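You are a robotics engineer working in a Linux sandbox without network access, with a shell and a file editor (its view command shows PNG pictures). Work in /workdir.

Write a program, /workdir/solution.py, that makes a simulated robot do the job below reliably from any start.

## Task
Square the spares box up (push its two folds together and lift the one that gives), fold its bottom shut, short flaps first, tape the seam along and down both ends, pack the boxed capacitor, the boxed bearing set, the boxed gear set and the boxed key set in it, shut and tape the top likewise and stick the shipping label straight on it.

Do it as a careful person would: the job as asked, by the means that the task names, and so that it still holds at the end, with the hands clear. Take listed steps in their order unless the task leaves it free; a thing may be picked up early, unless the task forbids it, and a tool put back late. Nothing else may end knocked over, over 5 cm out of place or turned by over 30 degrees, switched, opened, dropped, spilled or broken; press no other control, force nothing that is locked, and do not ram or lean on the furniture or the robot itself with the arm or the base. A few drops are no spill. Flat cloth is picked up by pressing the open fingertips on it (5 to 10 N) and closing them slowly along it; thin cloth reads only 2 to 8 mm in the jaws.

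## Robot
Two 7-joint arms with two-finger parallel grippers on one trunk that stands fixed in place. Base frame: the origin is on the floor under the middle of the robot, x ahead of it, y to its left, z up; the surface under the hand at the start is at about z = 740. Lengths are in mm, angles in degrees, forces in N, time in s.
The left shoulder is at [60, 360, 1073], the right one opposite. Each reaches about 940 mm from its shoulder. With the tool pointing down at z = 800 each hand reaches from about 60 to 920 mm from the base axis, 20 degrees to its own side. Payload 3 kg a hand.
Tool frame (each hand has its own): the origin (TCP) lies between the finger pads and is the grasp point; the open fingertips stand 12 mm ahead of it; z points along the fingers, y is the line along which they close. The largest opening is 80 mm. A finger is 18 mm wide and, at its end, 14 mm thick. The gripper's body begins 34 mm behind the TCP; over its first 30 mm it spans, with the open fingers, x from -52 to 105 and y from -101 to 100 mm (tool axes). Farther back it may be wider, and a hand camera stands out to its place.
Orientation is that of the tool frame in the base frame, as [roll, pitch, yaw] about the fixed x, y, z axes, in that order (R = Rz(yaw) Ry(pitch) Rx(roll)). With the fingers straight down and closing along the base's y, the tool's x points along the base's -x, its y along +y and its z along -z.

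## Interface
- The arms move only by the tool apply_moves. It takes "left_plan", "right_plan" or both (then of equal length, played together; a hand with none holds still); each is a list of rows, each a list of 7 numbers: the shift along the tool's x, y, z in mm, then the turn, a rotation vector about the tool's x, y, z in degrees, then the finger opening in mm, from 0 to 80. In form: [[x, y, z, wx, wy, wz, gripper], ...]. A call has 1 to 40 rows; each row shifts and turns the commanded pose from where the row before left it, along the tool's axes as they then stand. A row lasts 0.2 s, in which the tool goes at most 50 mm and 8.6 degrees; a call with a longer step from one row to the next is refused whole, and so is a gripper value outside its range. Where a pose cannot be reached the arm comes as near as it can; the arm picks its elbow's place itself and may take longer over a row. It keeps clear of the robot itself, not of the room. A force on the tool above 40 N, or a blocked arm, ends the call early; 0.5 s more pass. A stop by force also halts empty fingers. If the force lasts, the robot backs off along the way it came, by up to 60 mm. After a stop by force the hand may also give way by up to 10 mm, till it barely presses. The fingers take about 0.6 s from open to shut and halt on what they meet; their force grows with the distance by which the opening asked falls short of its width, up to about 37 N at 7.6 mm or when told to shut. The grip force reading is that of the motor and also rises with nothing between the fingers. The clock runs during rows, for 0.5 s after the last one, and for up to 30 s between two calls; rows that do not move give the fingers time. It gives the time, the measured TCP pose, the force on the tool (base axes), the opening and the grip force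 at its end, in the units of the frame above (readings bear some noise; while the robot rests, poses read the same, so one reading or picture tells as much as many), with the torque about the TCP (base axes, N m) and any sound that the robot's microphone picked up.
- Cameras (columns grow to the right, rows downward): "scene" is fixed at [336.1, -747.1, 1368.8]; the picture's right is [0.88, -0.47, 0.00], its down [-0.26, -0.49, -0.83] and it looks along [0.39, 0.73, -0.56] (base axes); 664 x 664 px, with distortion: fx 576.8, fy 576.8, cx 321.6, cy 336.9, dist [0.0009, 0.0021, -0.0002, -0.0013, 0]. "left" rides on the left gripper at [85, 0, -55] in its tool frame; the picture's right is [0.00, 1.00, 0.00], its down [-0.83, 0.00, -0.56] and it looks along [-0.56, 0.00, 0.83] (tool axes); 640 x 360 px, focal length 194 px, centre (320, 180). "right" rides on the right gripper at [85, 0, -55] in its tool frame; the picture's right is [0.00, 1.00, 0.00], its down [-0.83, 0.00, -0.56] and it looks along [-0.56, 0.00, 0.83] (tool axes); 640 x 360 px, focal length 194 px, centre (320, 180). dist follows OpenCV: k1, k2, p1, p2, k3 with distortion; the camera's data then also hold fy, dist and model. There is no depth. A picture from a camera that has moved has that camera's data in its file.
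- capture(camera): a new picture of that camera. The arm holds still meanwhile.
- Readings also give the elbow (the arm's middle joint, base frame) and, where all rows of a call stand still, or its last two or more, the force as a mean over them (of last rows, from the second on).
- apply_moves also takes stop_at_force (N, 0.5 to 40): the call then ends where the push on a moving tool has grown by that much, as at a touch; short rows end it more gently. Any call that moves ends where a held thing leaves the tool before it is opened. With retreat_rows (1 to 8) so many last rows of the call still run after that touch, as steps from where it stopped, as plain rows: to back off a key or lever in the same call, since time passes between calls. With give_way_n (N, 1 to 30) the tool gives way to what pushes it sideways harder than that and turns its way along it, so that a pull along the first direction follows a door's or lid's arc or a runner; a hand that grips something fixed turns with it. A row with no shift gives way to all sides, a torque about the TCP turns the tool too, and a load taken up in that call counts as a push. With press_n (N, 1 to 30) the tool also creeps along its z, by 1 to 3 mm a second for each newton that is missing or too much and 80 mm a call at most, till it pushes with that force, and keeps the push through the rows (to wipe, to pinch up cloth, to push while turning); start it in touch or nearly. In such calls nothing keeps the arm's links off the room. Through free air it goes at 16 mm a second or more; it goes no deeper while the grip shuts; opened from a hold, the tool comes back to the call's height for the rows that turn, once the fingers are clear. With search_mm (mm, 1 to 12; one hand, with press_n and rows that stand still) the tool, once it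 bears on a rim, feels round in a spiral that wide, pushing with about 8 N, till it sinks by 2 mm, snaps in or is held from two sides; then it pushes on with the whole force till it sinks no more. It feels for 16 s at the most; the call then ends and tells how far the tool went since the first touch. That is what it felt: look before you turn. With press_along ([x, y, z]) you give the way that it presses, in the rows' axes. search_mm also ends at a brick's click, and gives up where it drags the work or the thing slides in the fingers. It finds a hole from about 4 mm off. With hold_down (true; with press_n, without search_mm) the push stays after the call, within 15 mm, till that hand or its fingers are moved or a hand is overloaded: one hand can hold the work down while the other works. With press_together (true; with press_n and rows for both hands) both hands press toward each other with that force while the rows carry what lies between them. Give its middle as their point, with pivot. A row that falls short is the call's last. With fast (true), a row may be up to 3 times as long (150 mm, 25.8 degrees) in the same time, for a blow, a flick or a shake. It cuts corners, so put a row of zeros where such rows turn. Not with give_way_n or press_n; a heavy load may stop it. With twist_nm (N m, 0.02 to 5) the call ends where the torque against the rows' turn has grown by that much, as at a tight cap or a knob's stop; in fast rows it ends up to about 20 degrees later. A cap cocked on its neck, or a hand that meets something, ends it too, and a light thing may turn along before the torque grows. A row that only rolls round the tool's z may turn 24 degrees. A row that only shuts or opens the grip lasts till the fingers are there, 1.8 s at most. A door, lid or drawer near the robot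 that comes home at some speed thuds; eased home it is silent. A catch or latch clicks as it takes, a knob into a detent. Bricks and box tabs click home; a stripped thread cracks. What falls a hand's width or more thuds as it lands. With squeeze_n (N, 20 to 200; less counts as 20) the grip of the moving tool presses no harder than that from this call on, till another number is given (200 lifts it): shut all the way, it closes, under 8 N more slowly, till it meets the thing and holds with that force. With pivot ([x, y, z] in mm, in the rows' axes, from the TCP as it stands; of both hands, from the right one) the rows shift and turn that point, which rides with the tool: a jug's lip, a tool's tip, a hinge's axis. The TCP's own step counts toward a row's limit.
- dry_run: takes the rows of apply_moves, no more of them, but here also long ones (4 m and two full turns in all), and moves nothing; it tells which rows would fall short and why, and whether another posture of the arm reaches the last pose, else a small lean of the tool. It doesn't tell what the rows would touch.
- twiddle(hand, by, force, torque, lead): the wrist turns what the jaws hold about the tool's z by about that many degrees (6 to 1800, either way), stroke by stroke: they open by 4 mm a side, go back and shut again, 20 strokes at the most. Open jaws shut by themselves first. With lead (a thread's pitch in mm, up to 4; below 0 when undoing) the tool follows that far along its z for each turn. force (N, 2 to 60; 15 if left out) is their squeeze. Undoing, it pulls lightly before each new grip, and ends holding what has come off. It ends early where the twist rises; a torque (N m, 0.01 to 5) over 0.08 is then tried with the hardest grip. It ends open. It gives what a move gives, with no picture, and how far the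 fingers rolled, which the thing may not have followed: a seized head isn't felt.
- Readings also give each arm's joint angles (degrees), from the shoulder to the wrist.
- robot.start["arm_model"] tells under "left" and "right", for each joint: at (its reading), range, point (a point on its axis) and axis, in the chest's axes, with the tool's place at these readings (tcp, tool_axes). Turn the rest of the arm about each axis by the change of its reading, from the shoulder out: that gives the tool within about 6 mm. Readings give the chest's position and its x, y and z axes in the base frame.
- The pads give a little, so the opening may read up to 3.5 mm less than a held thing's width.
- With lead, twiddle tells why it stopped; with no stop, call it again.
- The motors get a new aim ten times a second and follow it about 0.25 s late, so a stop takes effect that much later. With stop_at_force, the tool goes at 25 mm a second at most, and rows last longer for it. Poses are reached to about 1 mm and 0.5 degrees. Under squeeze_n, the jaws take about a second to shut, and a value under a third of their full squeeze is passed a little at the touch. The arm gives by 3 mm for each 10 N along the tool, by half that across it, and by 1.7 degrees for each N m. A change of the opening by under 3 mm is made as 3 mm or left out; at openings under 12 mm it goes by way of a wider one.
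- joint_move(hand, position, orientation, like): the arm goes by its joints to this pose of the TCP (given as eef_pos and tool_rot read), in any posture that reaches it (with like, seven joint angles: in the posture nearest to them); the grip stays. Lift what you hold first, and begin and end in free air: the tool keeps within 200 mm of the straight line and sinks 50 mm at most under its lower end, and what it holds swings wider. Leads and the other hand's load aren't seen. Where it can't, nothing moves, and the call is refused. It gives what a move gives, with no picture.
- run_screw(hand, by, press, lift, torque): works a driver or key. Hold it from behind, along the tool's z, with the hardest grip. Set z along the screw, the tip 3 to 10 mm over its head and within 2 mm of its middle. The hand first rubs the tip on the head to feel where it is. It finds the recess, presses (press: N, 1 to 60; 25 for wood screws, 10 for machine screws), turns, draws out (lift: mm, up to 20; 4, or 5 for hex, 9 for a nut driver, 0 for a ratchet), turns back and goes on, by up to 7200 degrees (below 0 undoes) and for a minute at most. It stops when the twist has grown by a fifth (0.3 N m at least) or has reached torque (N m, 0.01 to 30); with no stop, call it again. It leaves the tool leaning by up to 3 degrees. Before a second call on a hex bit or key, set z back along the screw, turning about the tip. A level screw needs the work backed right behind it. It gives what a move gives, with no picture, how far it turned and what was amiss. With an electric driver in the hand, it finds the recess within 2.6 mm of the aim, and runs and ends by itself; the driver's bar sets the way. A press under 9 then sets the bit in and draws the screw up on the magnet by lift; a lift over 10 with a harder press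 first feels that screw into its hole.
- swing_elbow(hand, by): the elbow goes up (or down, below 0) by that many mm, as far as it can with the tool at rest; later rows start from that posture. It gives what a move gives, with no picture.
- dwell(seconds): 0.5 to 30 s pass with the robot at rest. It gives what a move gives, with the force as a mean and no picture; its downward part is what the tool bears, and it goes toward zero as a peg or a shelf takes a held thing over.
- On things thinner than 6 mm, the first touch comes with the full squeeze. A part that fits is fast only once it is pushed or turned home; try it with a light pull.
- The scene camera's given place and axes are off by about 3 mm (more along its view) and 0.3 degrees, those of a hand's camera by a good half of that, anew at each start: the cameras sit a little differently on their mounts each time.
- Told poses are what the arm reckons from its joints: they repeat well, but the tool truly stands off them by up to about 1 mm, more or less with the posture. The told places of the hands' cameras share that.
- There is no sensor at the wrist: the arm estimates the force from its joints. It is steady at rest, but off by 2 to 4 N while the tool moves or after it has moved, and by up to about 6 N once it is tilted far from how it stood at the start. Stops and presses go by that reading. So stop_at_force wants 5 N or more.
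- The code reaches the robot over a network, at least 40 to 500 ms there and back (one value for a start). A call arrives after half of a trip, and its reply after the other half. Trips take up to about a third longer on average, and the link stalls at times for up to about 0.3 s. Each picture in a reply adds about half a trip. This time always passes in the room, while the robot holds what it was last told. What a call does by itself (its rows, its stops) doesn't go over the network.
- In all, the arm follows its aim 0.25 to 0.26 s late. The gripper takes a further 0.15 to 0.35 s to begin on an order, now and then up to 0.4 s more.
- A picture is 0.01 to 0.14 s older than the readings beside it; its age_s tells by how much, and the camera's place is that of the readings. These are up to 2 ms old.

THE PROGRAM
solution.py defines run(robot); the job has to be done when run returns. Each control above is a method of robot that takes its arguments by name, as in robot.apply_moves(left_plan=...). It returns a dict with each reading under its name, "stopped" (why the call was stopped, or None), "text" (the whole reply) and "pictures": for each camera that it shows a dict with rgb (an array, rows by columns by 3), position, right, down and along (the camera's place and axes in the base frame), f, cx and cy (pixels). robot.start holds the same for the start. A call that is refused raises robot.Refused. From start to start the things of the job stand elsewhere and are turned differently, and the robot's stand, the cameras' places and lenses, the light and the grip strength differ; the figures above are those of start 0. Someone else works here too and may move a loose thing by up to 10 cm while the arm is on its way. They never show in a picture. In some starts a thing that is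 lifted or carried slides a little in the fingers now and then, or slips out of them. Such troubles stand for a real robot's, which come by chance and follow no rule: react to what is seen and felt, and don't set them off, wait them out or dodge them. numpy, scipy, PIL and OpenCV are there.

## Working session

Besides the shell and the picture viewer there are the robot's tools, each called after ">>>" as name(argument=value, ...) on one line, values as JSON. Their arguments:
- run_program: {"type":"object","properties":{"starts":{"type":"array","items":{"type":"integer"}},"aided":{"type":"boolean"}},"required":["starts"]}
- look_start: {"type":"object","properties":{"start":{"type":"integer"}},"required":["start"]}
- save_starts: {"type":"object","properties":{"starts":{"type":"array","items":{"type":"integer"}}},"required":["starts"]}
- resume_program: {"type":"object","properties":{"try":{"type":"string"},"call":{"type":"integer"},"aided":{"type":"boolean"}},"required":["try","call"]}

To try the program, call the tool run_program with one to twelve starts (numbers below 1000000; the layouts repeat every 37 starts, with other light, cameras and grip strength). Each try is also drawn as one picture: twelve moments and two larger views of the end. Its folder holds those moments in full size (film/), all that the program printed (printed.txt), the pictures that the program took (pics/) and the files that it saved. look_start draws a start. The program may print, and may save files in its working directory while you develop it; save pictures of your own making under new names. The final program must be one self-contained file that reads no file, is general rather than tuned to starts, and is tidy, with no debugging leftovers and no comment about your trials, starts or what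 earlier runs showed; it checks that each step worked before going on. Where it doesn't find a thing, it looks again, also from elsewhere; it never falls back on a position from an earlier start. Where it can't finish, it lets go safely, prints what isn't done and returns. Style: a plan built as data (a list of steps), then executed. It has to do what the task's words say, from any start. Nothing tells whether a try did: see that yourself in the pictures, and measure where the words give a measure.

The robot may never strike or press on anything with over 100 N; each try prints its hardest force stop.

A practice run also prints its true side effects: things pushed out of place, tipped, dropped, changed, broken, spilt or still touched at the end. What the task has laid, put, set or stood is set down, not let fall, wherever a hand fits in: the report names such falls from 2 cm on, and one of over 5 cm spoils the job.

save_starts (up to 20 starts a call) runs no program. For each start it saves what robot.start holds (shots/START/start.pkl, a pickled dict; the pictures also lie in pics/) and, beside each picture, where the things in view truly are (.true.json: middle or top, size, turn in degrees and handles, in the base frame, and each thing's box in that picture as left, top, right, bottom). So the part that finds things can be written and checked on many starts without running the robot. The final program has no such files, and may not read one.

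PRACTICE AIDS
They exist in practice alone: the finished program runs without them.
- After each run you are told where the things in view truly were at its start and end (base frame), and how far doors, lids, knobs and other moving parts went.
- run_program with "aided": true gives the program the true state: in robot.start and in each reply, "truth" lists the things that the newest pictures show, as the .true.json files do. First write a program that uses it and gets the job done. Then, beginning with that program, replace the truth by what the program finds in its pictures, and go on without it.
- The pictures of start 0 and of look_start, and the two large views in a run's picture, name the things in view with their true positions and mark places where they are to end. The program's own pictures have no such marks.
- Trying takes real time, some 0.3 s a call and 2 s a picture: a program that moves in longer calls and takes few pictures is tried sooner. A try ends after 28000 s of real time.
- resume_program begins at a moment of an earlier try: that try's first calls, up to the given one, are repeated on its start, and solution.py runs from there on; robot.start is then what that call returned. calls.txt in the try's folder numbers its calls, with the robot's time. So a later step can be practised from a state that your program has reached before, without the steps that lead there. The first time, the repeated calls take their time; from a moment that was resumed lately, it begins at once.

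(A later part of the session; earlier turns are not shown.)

View /workdir/runs/068_start22/film.png

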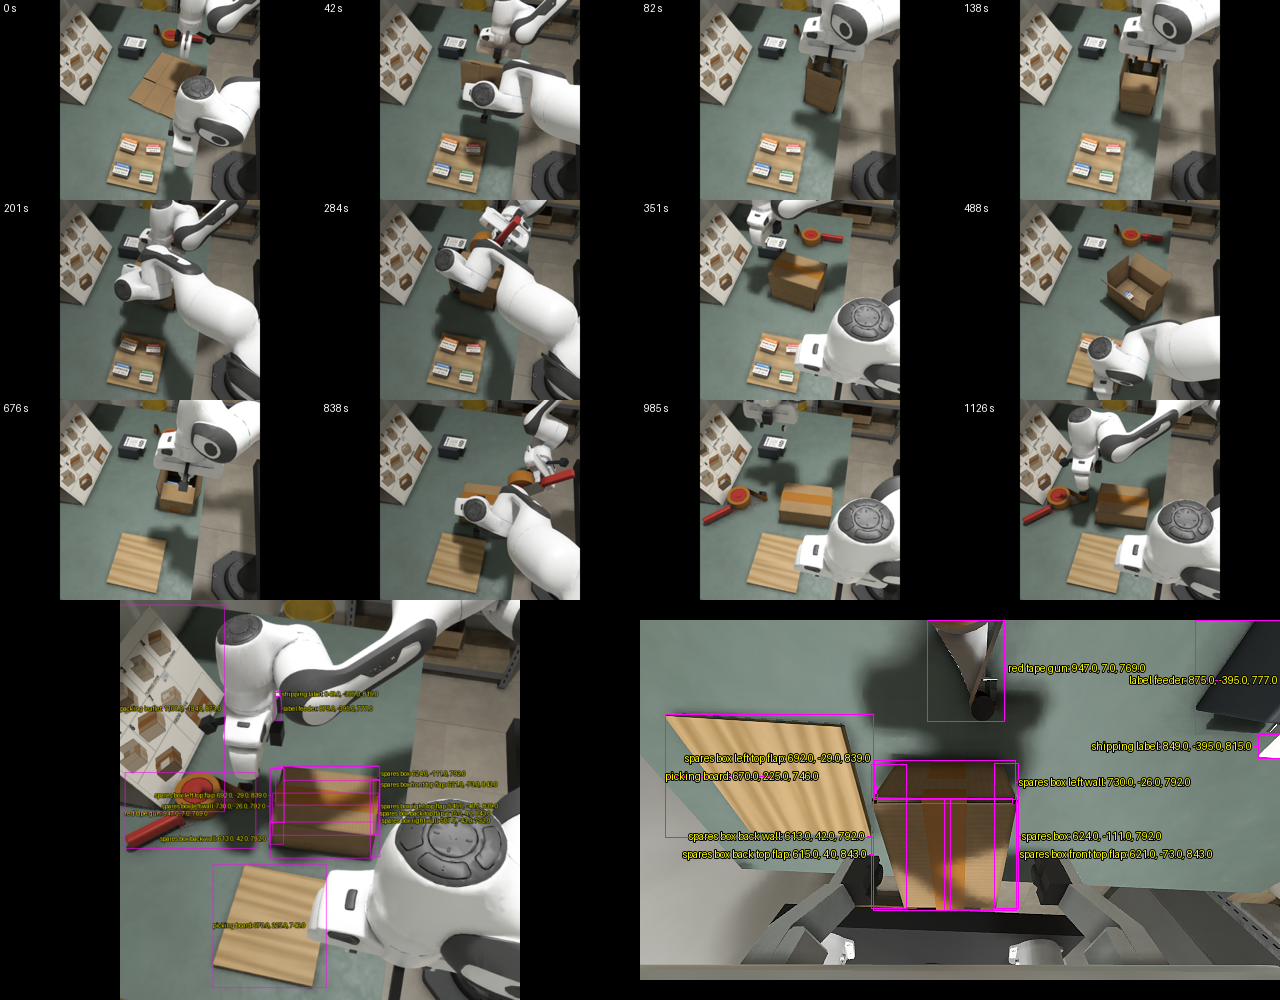

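```bash
cd /workdir && wc -l src/*.py && cat src/10_head.py src/20_shapes.py src/30_vision.py
```

```text
  203 src/10_head.py
  108 src/20_shapes.py
  219 src/30_vision.py
  264 src/40_arms.py
  292 src/50_scene.py
  238 src/60_box.py
   68 src/70_flaps.py
  269 src/75_tape.py
  130 src/80_pack.py
   92 src/85_label.py
   84 src/90_plan.py
 1967 total
"""Set up a folding box, pack four boxed parts in it, tape it shut and label it.

The job is the list PLAN at the end of this file. Every step looks before it acts, checks its
result and is tried again if the check fails. Lengths are in mm, angles in degrees.
"""
from contextlib import suppress
from dataclasses import astuple, dataclass, replace
from functools import partial
from itertools import product

import cv2
import numpy as np
from scipy.ndimage import map_coordinates
from scipy.optimize import least_squares
from scipy.spatial.transform import Rotation

X, Y, Z = np.eye(3)
HANDS = ("left", "right")
SIDE = {"left": 1, "right": -1}
TABLE = 740.0
TIP = 12.0                      # the fingertips stand this far ahead of the TCP
CLEAR = 320.0                   # at this height above the table a hand passes over everything
NEAR, FAR = 230.0, 690.0        # a wrist works with ease between these distances from its shoulder
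SHOULDER = {hand: np.array([60.0, 360.0 * SIDE[hand], 1073.0]) for hand in HANDS}
PARK = {"left": np.array([470.0, 340.0, 1100.0]), "right": np.array([470.0, -440.0, 1100.0])}
LOOKOUTS = ((470, -50), (600, -130), (600, 100), (400, 0))

# The hand as balls: their middles in the tool frame, and their radii.
HAND = np.array([(0, -42, 0, 12), (0, 42, 0, 12), (0, -82, -54, 22), (0, 82, -54, 22), (0, -82, -88, 22), (0, 82, -88, 22),
                 (88, 0, -62, 19), (-37, 0, -60, 18), (0, 0, -140, 46), (0, 0, -200, 50)])
FOREARM = 55.0
CAMERA_ELEVATION = 33.0         # seen from the TCP, the hand's camera stands this far above the tool's x

# The box: half sizes to the inner faces, and heights above the middle of its walls.
HALF_LONG, HALF_WIDE, CARD = 110.0, 75.0, 3.5
LONG_HINGE, SHORT_HINGE, FLAP = 50.5, 47.0, 77.0
LID = 52.5                      # outer face of shut flaps
REACH_OF_FLAPS = LONG_HINGE + FLAP
HALF_FLAT = HALF_LONG + HALF_WIDE

# The tape gun, lying on its side: along it from its middle, and to its left.
GUN_GRIP, GUN_ROLLER, GUN_HUB = (-30.0, -18.0), (142.0, -52.0), (36.0, 9.0)
GUN_HANDLE_WIDTH, GUN_HANDLE_HEIGHT, GUN_MID, ROLLER = 22.0, 28.0, 30.0, 12.5

LABEL_LONG, LABEL_WIDE, LABEL_HEIGHT = 114.0, 76.0, 75.0
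LABEL_ACROSS = -32.0            # the label goes on the front flap, as the leaflet shows
BOARD_SIZE = (200.0, 220.0, 12.0)
PACKING_YAW = -30.0

# Colours as log(red / green) and log(blue / green), with the grey of the hand at zero.
COLOUR = {
    "grey": (0.0, 0.0), "table": (-0.13, -0.02), "card": (0.17, -0.27), "tape": (0.42, -0.78),
    "red": (0.9, -0.1), "blue": (-0.42, 0.45), "green": (-0.54, -0.42), "orange": (0.62, -0.74),
    "slate": (-0.08, 0.14),
}


@dataclass(frozen=True)
class Part:
    """A boxed part, and the quarter of the box's floor that it goes to."""
    name: str
    colour: str
    size: tuple
    along: int
    across: int


PARTS = (
    Part("capacitor", "blue", (62, 42, 30), 1, 1),
    Part("bearing set", "green", (52, 40, 28), 1, -1),
    Part("gear set", "orange", (66, 48, 34), -1, 1),
    Part("key set", "red", (58, 36, 26), -1, -1),
)


class Trouble(Exception):
    """A step did not go as it should."""


class Refusal(Trouble):
    """The robot would not make a move."""


class Loss(Trouble):
    """The jaws have lost touch with what was between them."""


# ---------------------------------------------------------------------------- geometry

def sin(degrees):
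    return np.sin(np.radians(degrees))


def cos(degrees):
    return np.cos(np.radians(degrees))


def unit(vector):
    return vector / np.linalg.norm(vector, axis=-1, keepdims=True)


def wrap(degrees, period=360.0):
    return (degrees + period / 2) % period - period / 2


def ramp(value, low, high):
    return np.clip((value - low) / (high - low), 0.0, 1.0)


def best(findings):
    """Of some tuples that end in a quality, the one with the highest."""
    return max(findings, key=lambda finding: finding[-1])


def turn(axis, degrees):
    return Rotation.from_rotvec(unit(axis) * degrees, degrees=True).as_matrix()


def steps(start, end, size):
    """Even values from start to end, at most size apart."""
    return np.linspace(start, end, int(abs(end - start) / size) + 2)


def tool(fingers, camera):
    """Tool axes with the fingers along one direction and the camera toward the other."""
    z = unit(fingers)
    x = unit(camera - z * (camera @ z))
    return np.column_stack([x, np.cross(z, x), z])


def leaning(toward, degrees):
    """Direction of the fingers of an upright hand whose wrist leans toward one side."""
    return -Z * cos(degrees) - toward * sin(degrees)


def tips_at(point, fingers, camera, opening=None):
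    """The waypoint that puts the fingertips at a point."""
    axes = tool(fingers, camera)
    return point - TIP * axes[:, 2], axes, opening


def shifted(waypoint, by=0.0, opening=None):
    return waypoint[0] + by, waypoint[1], opening


def backed(waypoint, by, opening=None):
    """A waypoint, drawn back along the fingers."""
    return shifted(waypoint, -by * waypoint[1][:, 2], opening)


def raised(waypoint, height):
    """A waypoint, lifted to a height above the table if it is lower."""
    return shifted(waypoint, Z * max(0.0, TABLE + height - waypoint[0][2]), waypoint[2])


def parked(hand):
    return PARK[hand], tool(-Z, SIDE[hand] * Y), None


@dataclass(frozen=True)
class Frame:
    """A place on the table with a heading; u points along it and v to its left."""
    x: float
    y: float
    yaw: float

    @property
    def u(self):
        return np.array([cos(self.yaw), sin(self.yaw), 0.0])

    @property
    def v(self):
        return np.cross(Z, self.u)

    def at(self, along=0.0, across=0.0, up=0.0):
        return np.array([self.x, self.y, TABLE + up]) + self.u * along + self.v * across

    def place(self, points):
        return self.at() + np.asarray(points, float) @ np.array([self.u, self.v, Z])

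    def local(self, points):
        return (points - self.at()) @ np.array([self.u, self.v, Z]).T

    def moved(self, along=0.0, across=0.0, by=0.0):
        x, y, _ = self.at(along, across)
        return Frame(x, y, self.yaw + by)

    def facing(self, yaw, period=180.0):
        """The same place, with the equivalent heading that is nearest to yaw."""
        return replace(self, yaw=yaw + wrap(self.yaw - yaw, period))

    def toward(self, other, share):
        a, b = np.array([self.x, self.y, self.yaw]), np.array([other.x, other.y, other.yaw])
        return Frame(*(a + (b - a) * share))

    def holds(self, points, length, width):
        """Whether points lie over an oblong about this place."""
        return bool(np.all(np.abs(self.local(points)[..., :2]) < (length / 2, width / 2)))

    def distance(self, other):
        return np.hypot(self.x - other.x, self.y - other.y)


# ---------------------------------------------------------------------------- shapes
# A shape is a list of convex polygons in a Frame's axes, with heights above the table.

def rectangle(length, width, height, along=0.0, across=0.0):
    corners = np.array([(-1, -1), (1, -1), (1, 1), (-1, 1)]) * (length / 2, width / 2)
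    return np.column_stack([corners + (along, across), np.full(4, height)])


def border(length, width, along=0.0, across=0.0):
    """Points all round an oblong on the table."""
    corners = rectangle(length, width, 0, along, across)
    return np.linspace(corners, np.roll(corners, 1, axis=0), 12).reshape(-1, 3)


def disc(centre, radius, height):
    angles = np.arange(0, 360, 20)
    return np.column_stack([centre[0] + radius * cos(angles), centre[1] + radius * sin(angles),
                            np.full(len(angles), height)])


def prism(foot, height):
    top = foot + Z * height
    return [foot, top] + [np.array([foot[i - 1], foot[i], top[i], top[i - 1]]) for i in range(len(foot))]


def cuboid(length, width, low, high, along=0.0, across=0.0):
    return prism(rectangle(length, width, low, along, across), high - low)


@dataclass(frozen=True)
class Form:
    """The angle between the box's walls, and how far its upper flaps are folded in.

    right is the long flap at -v, and left that at +v.
    """
    corner: float = 90.0
    short: float = 0.0
    right: float = 0.0
    left: float = 0.0


def tube(form, lower):
    """The box about its own middle, with z along its folds and its lower flaps at an angle."""
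    long = X * (2 * HALF_LONG + CARD)
    short = (X * cos(form.corner) + Y * sin(form.corner)) * (2 * HALF_WIDE + CARD)
    folds = [(a * long + b * short) / 2 for a, b in ((-1, -1), (1, -1), (1, 1), (-1, 1))]
    shape = []
    for i, upper in enumerate((form.short, form.right, form.short, form.left)):
        along = unit(folds[i] - folds[i - 1])
        inward, hinge = np.cross(Z, along), LONG_HINGE if i % 2 else SHORT_HINGE
        a, b = (fold - inward * CARD / 2 for fold in (folds[i - 1] - along, folds[i] + along))
        shape.append(np.array([a - Z * hinge, b - Z * hinge, b + Z * hinge, a + Z * hinge]))
        a, b = a + along * CARD, b - along * CARD
        for end, angle in ((Z, upper), (-Z, lower)):
            flap = (end * cos(angle) + inward * sin(angle)) * (FLAP - 1)
            shape.append(np.array([a, b, b + flap, a + flap]) + end * hinge)
    return shape


@dataclass(frozen=True)
class Stance:
    """How the opened box rests: its roll about u, and the angle of the flaps that are not watched."""
    roll: float
    lower: float

    def mid(self, form):
        """Height of the middle of its walls."""
        if self.roll:
            return (HALF_WIDE + CARD / 2) * sin(form.corner) + CARD / 2
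        return LID if self.lower else REACH_OF_FLAPS - 1.5

    def shape(self, form):
        return [polygon @ turn(X, self.roll).T + Z * self.mid(form) for polygon in tube(form, self.lower)]


@dataclass(frozen=True)
class Tumble:
    """How the tape gun lies after a fall: rolled about its handle, pitched, and lifted by what it lies on."""
    roll: float
    pitch: float
    lift: float

    @property
    def axes(self):
        return turn(Y, self.pitch) @ turn(X, self.roll)

    def place(self, points):
        """Where points of the gun come to lie, about the place under the middle of its roll."""
        turned, body = (np.subtract(some, (*GUN_HUB, GUN_MID)) @ self.axes.T for some in (points, GUN_CORNERS))
        return turned + Z * (abs(self.lift) - body[:, 2].min())

    @property
    def shape(self):
        return np.split(self.place(GUN_CORNERS), np.cumsum([len(polygon) for polygon in GUN_BODY[:-1]]))


LYING, BOTTOM_UP, UPRIGHT = Stance(90, 0), Stance(0, 0), Stance(0, 90)
FLAT_BOX = cuboid(370, 2 * REACH_OF_FLAPS, 1, 9)
BOARD = cuboid(*BOARD_SIZE[:2], 0, BOARD_SIZE[2])
LABEL = [rectangle(LABEL_LONG, LABEL_WIDE, LABEL_HEIGHT)]
GUN_HANDLE = cuboid(129, 20, 16, 44, -88, -17.5)
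GUN_RED = GUN_HANDLE + [disc(GUN_HUB, 36.3, 54.5)]
GUN_ROLL = prism(disc(GUN_HUB, 54, 6), 48)
GUN_BODY = GUN_HANDLE + GUN_ROLL
GUN_CORNERS = np.vstack(GUN_BODY)
ON_ITS_SIDE = Tumble(0, 0, 6)


# ---------------------------------------------------------------------------- seeing

def chroma(rgb):
    rgb = rgb + 4.0
    return np.log(rgb[..., [0, 2]] / rgb[..., 1:2])


def hand_grey(picture):
    """Colour cast of a hand camera, read off the hand's body at the picture's lower edge."""
    return chroma(np.median(picture["rgb"][350:358, 200:440].reshape(-1, 3), axis=0))


class View:
    """A hand camera's picture, as maps that tell how much each pixel looks like something."""

    def __init__(self, picture, grey, opening):
        self.eye = np.array(picture["position"], float)
        self.axes = np.array([picture[key] for key in ("right", "down", "along")], float)
        self.focal, self.centre = picture["f"], np.array([picture["cx"], picture["cy"]], float)
        rgb = cv2.GaussianBlur(picture["rgb"].astype(np.float32), (0, 0), 0.6)
        self.chroma = (chroma(rgb) - grey).astype(np.float32)
        self.warmth = self.chroma[..., 0] - self.chroma[..., 1]
        self.light = np.log(rgb.mean(axis=2) + 4.0)
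        rows, columns = np.indices(self.light.shape)
        off = np.abs(columns - self.centre[0]) - 0.95 * opening
        self.hidden = (rows > 340) | ((rows > 228) & (off > -10) & (off < 45 + (rows - 228)))
        self.hidden[[0, -1]] = self.hidden[:, [0, -1]] = True

    def pixels(self, points):
        local = (points - self.eye) @ self.axes.T
        return self.centre + self.focal * local[..., :2] / np.maximum(local[..., 2:], 1.0)

    def points(self, pixels, height):
        """Where the rays through some pixels meet the level plane at a height above the table."""
        rays = (pixels - self.centre) / self.focal @ self.axes[:2] + self.axes[2]
        return self.eye + rays * (TABLE + height - self.eye[2]) / np.minimum(rays[..., 2:], -1e-3)

    def read(self, image, points):
        """Values of a map at a table of points; NaN where they are out of sight."""
        where = self.pixels(points).astype(np.float32)
        image = np.where(self.hidden, np.nan, image).astype(np.float32)
        return cv2.remap(image, where, None, cv2.INTER_LINEAR, borderValue=np.nan)

    def like(self, colours, others):
        near, far = (np.min([np.linalg.norm(self.chroma - COLOUR[name], axis=2) for name in names], axis=0)
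                     for names in (colours, others))
        return ramp(far / (near + far + 1e-6), 0.25, 0.75)

    def only(self, colour):
        return self.like([colour], [name for name in COLOUR if name != colour])

    def card(self):
        return ramp(self.warmth, 0.06, 0.36) - ramp(self.warmth, 0.75, 1.0)

    def red(self):
        return self.like(["red"], ["table", "card", "tape", "orange"])

    def gun(self):
        return self.like(["red", "tape", "orange"], ["table", "card", "grey", "slate"])

    def tinted(self, colour):
        """The hue of a boxed part, even where it is pale, with the white print on it filled in."""
        hue = unit(np.array(COLOUR[colour]))

        def strength(chroma):
            return chroma @ hue - 1.5 * np.abs(chroma @ (hue[1], -hue[0]))

        plain = max(strength(np.array(COLOUR[name])) for name in ("grey", "table", "card", "slate"))
        coloured = ramp(strength(self.chroma) - plain, 0.1, 0.3)
        return cv2.morphologyEx(coloured.astype(np.float32), cv2.MORPH_CLOSE, np.ones((7, 7)))

    def label(self):
        bright = ramp(self.light - cv2.dilate(self.light, np.ones((25, 25))), -0.9, -0.4)
        return smoothed(self.like(["grey"], ["table", "card", "slate"]) * bright)

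    def carton(self, colour):
        """A boxed part of a colour, with the white labels that it bears."""
        others = [name for name in COLOUR if name not in ("grey", "slate", "tape", colour)]
        return smoothed(np.maximum(self.like(["grey", colour], others), self.tinted(colour)))


def smoothed(image):
    """A map without its narrow gaps and its thin lines."""
    image = cv2.morphologyEx(image.astype(np.float32), cv2.MORPH_CLOSE, np.ones((3, 3)))
    return cv2.morphologyEx(image, cv2.MORPH_OPEN, np.ones((3, 3)))


def edge_points(shape, spacing):
    """Points along all edges of a shape, and the directions of these edges."""
    starts = np.vstack(shape)
    edges = np.vstack([np.roll(polygon, 1, axis=0) for polygon in shape]) - starts
    counts = np.ceil(np.linalg.norm(edges, axis=1) / spacing - 1e-6).astype(int)
    shares = np.concatenate([(np.arange(count) + 0.5) / count for count in counts])
    starts, edges = np.repeat(starts, counts, axis=0), np.repeat(edges, counts, axis=0)
    return starts + edges * shares[:, None], edges


def outline(view, shape, frame, spacing):
    """Which edge points of a shape a view sees on its outline, and the way inward from them."""
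    cover = np.zeros(view.light.shape, np.uint8)
    for polygon in shape:
        corners = view.pixels(frame.place(polygon)).clip(-2e3, 2e3)
        cv2.fillConvexPoly(cover, np.round(corners * 16).astype(np.int32), 1, shift=4)
    points, edges = edge_points(shape, spacing)
    rays = points - frame.local(view.eye)
    normals = unit(np.cross(edges, rays) + 1e-9)
    probe = normals * 2.0 * np.linalg.norm(rays, axis=1, keepdims=True) / view.focal
    ahead, behind = view.read(cover, frame.place([points + probe, points - probe]))
    keep = np.abs(ahead - behind) > 0.6
    return keep, normals[keep] * np.sign(ahead - behind)[keep, None]


def contrast(view, image, pairs, poses):
    """For each pose (x, y, yaw), the summed fall of a map from inner to outer points."""
    sums = []
    for chunk in np.array_split(poses, len(poses) // 4000 + 1):
        x, y, c, s = chunk[:, :1], chunk[:, 1:2], cos(chunk[:, 2:]), sin(chunk[:, 2:])
        inner, outer = (view.read(image, np.stack(np.broadcast_arrays(
            x + c * a - s * b, y + s * a + c * b, TABLE + z), axis=-1)) for a, b, z in pairs.transpose(0, 2, 1))
        sums.append(np.nansum(np.clip(inner - outer, -1, 1), axis=1))
    return np.concatenate(sums)


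def fit(evidence, shape, guess, reach=(20, 20), swing=10, coarse=6.0):
    """Find a shape by its outline, within reach of a guess and turned by swing at most.

    evidence is a list of (view, map). Returns the frame and the share of the outline that fits.
    """
    radius = max(np.hypot(*polygon[:, :2].T).max() for polygon in shape)
    pitch = coarse
    while True:
        angle = np.degrees(pitch / radius)
        ranges = [np.arange(-(span // size), span // size + 1) * size
                  for span, size in zip((*reach, swing), (pitch, pitch, angle))]
        poses = np.stack(np.meshgrid(*ranges), axis=-1).reshape(-1, 3) + (guess.x, guess.y, guess.yaw)
        total, count = np.zeros(len(poses)), 0
        for view, image in evidence:
            pixel = np.linalg.norm(guess.at() - view.eye) / view.focal
            spacing = radius / (6 if pitch == coarse else 16)
            keep, inward = outline(view, shape, guess, spacing)
            if keep.any():
                points, gap = edge_points(shape, spacing)[0][keep], inward * max(pitch, 2 * pixel)
                total += contrast(view, image, np.stack([points + gap, points - gap]), poses)
                count += keep.sum()
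        if count < 8:
            return guess, 0.0
        guess, quality = Frame(*poses[total.argmax()]), total.max() / count
        if pitch < 2.5:
            return guess, quality
        reach, swing, pitch = (1.6 * pitch, 1.6 * pitch), 1.6 * angle, pitch / 2


def edge_distance(image):
    """For each pixel of a map, how many pixels it lies inside (or, below zero, outside) its patches."""
    mask = (cv2.resize(image, None, fx=2, fy=2) > 0.5).astype(np.uint8)
    inside, outside = (cv2.distanceTransform(part, cv2.DIST_L2, 5) for part in (mask, 1 - mask))
    return cv2.resize(inside - outside - (mask - 0.5), None, fx=0.5, fy=0.5, interpolation=cv2.INTER_AREA) / 2


def refine(evidence, shape_of, frame, angles=(), spacing=9.0):
    """Settle a frame, and the angles that its shape depends on, on the edges in some maps.

    Returns both, and the share of the outline that then lies on an edge.
    """
    fields = [(view, edge_distance(image)) for view, image in evidence]
    first = values = np.array([*astuple(frame), *angles])

    def misses(values):
        points = Frame(*values[:3]).place(edge_points(shape_of(*values[3:]), spacing)[0])
        return np.concatenate([map_coordinates(field, view.pixels(points[keep]).T[::-1], order=1, mode="nearest")
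                               for (view, field), keep in zip(fields, keeps)] + [(values - first) / 25])

    for _ in range(2):
        keeps = [outline(view, shape_of(*values[3:]), Frame(*values[:3]), spacing)[0] for view, _ in fields]
        values = least_squares(misses, values, loss="cauchy", f_scale=1.5, max_nfev=15, bounds=(first - 45, first + 45),
                               diff_step=0.1 / np.maximum(np.abs(values), 1e-3)).x
    return Frame(*values[:3]), values[3:], np.mean(np.exp(-(misses(values) / 2.5) ** 2))


def match(evidence, stance, form, guess, reach, swing, coarse):
    """Place, stance, form and quality of the opened box, starting from a guess of its form and place."""
    frame, _ = fit(evidence, stance.shape(form), guess, (reach, reach), swing, coarse)
    frame, angles, quality = refine(evidence, lambda *angles: stance.shape(Form(*angles)), frame, astuple(form))
    return frame, stance, Form(*angles), quality


def table_edge(view):
    """x of the table's front edge."""
    xs, ys = np.arange(250.0, 650.0, 2.0), view.eye[1] + np.arange(-300.0, 300.0, 10.0)
    grid = np.stack(np.broadcast_arrays(xs[:, None], ys, TABLE), axis=-1)
    seen = np.nan_to_num(view.read(view.only("table"), grid)).mean(axis=1)
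    return xs[np.argmax(seen > 0.5 * seen.max())]


def slot_side(views, frame):
    """Above zero if the slots between the upper flaps of the flat box lie toward -u."""
    across = np.r_[-118:-60:4, 62:120:4]
    depth = np.zeros(2)
    for view in views:
        for i, side in enumerate((-1, 1)):
            grid = np.array([[frame.at(side * along, b, 9) for b in across] for along in range(23, 48)])
            light = view.read(view.light, grid)
            dips = np.median(light, axis=0) - light.min(axis=0)
            depth[i] += np.nansum(dips)
    return depth[0] - depth[1]


def blobs(view, image, height, least):
    """Places and areas (mm²) of the patches of a map, largest first, at a height above the table."""
    mask = ((image > 0.6) & ~view.hidden).astype(np.uint8)
    _, _, stats, centres = cv2.connectedComponentsWithStats(mask)
    found = []
    for pixels, point in zip(stats[1:, cv2.CC_STAT_AREA], view.points(centres[1:], height)):
        area = pixels * ((point - view.eye) @ view.axes[2] / view.focal) ** 2
        if area > least and pixels > 8:
            found.append((area, point))
    return [point for _, point in sorted(found, key=lambda blob: -blob[0])]
```

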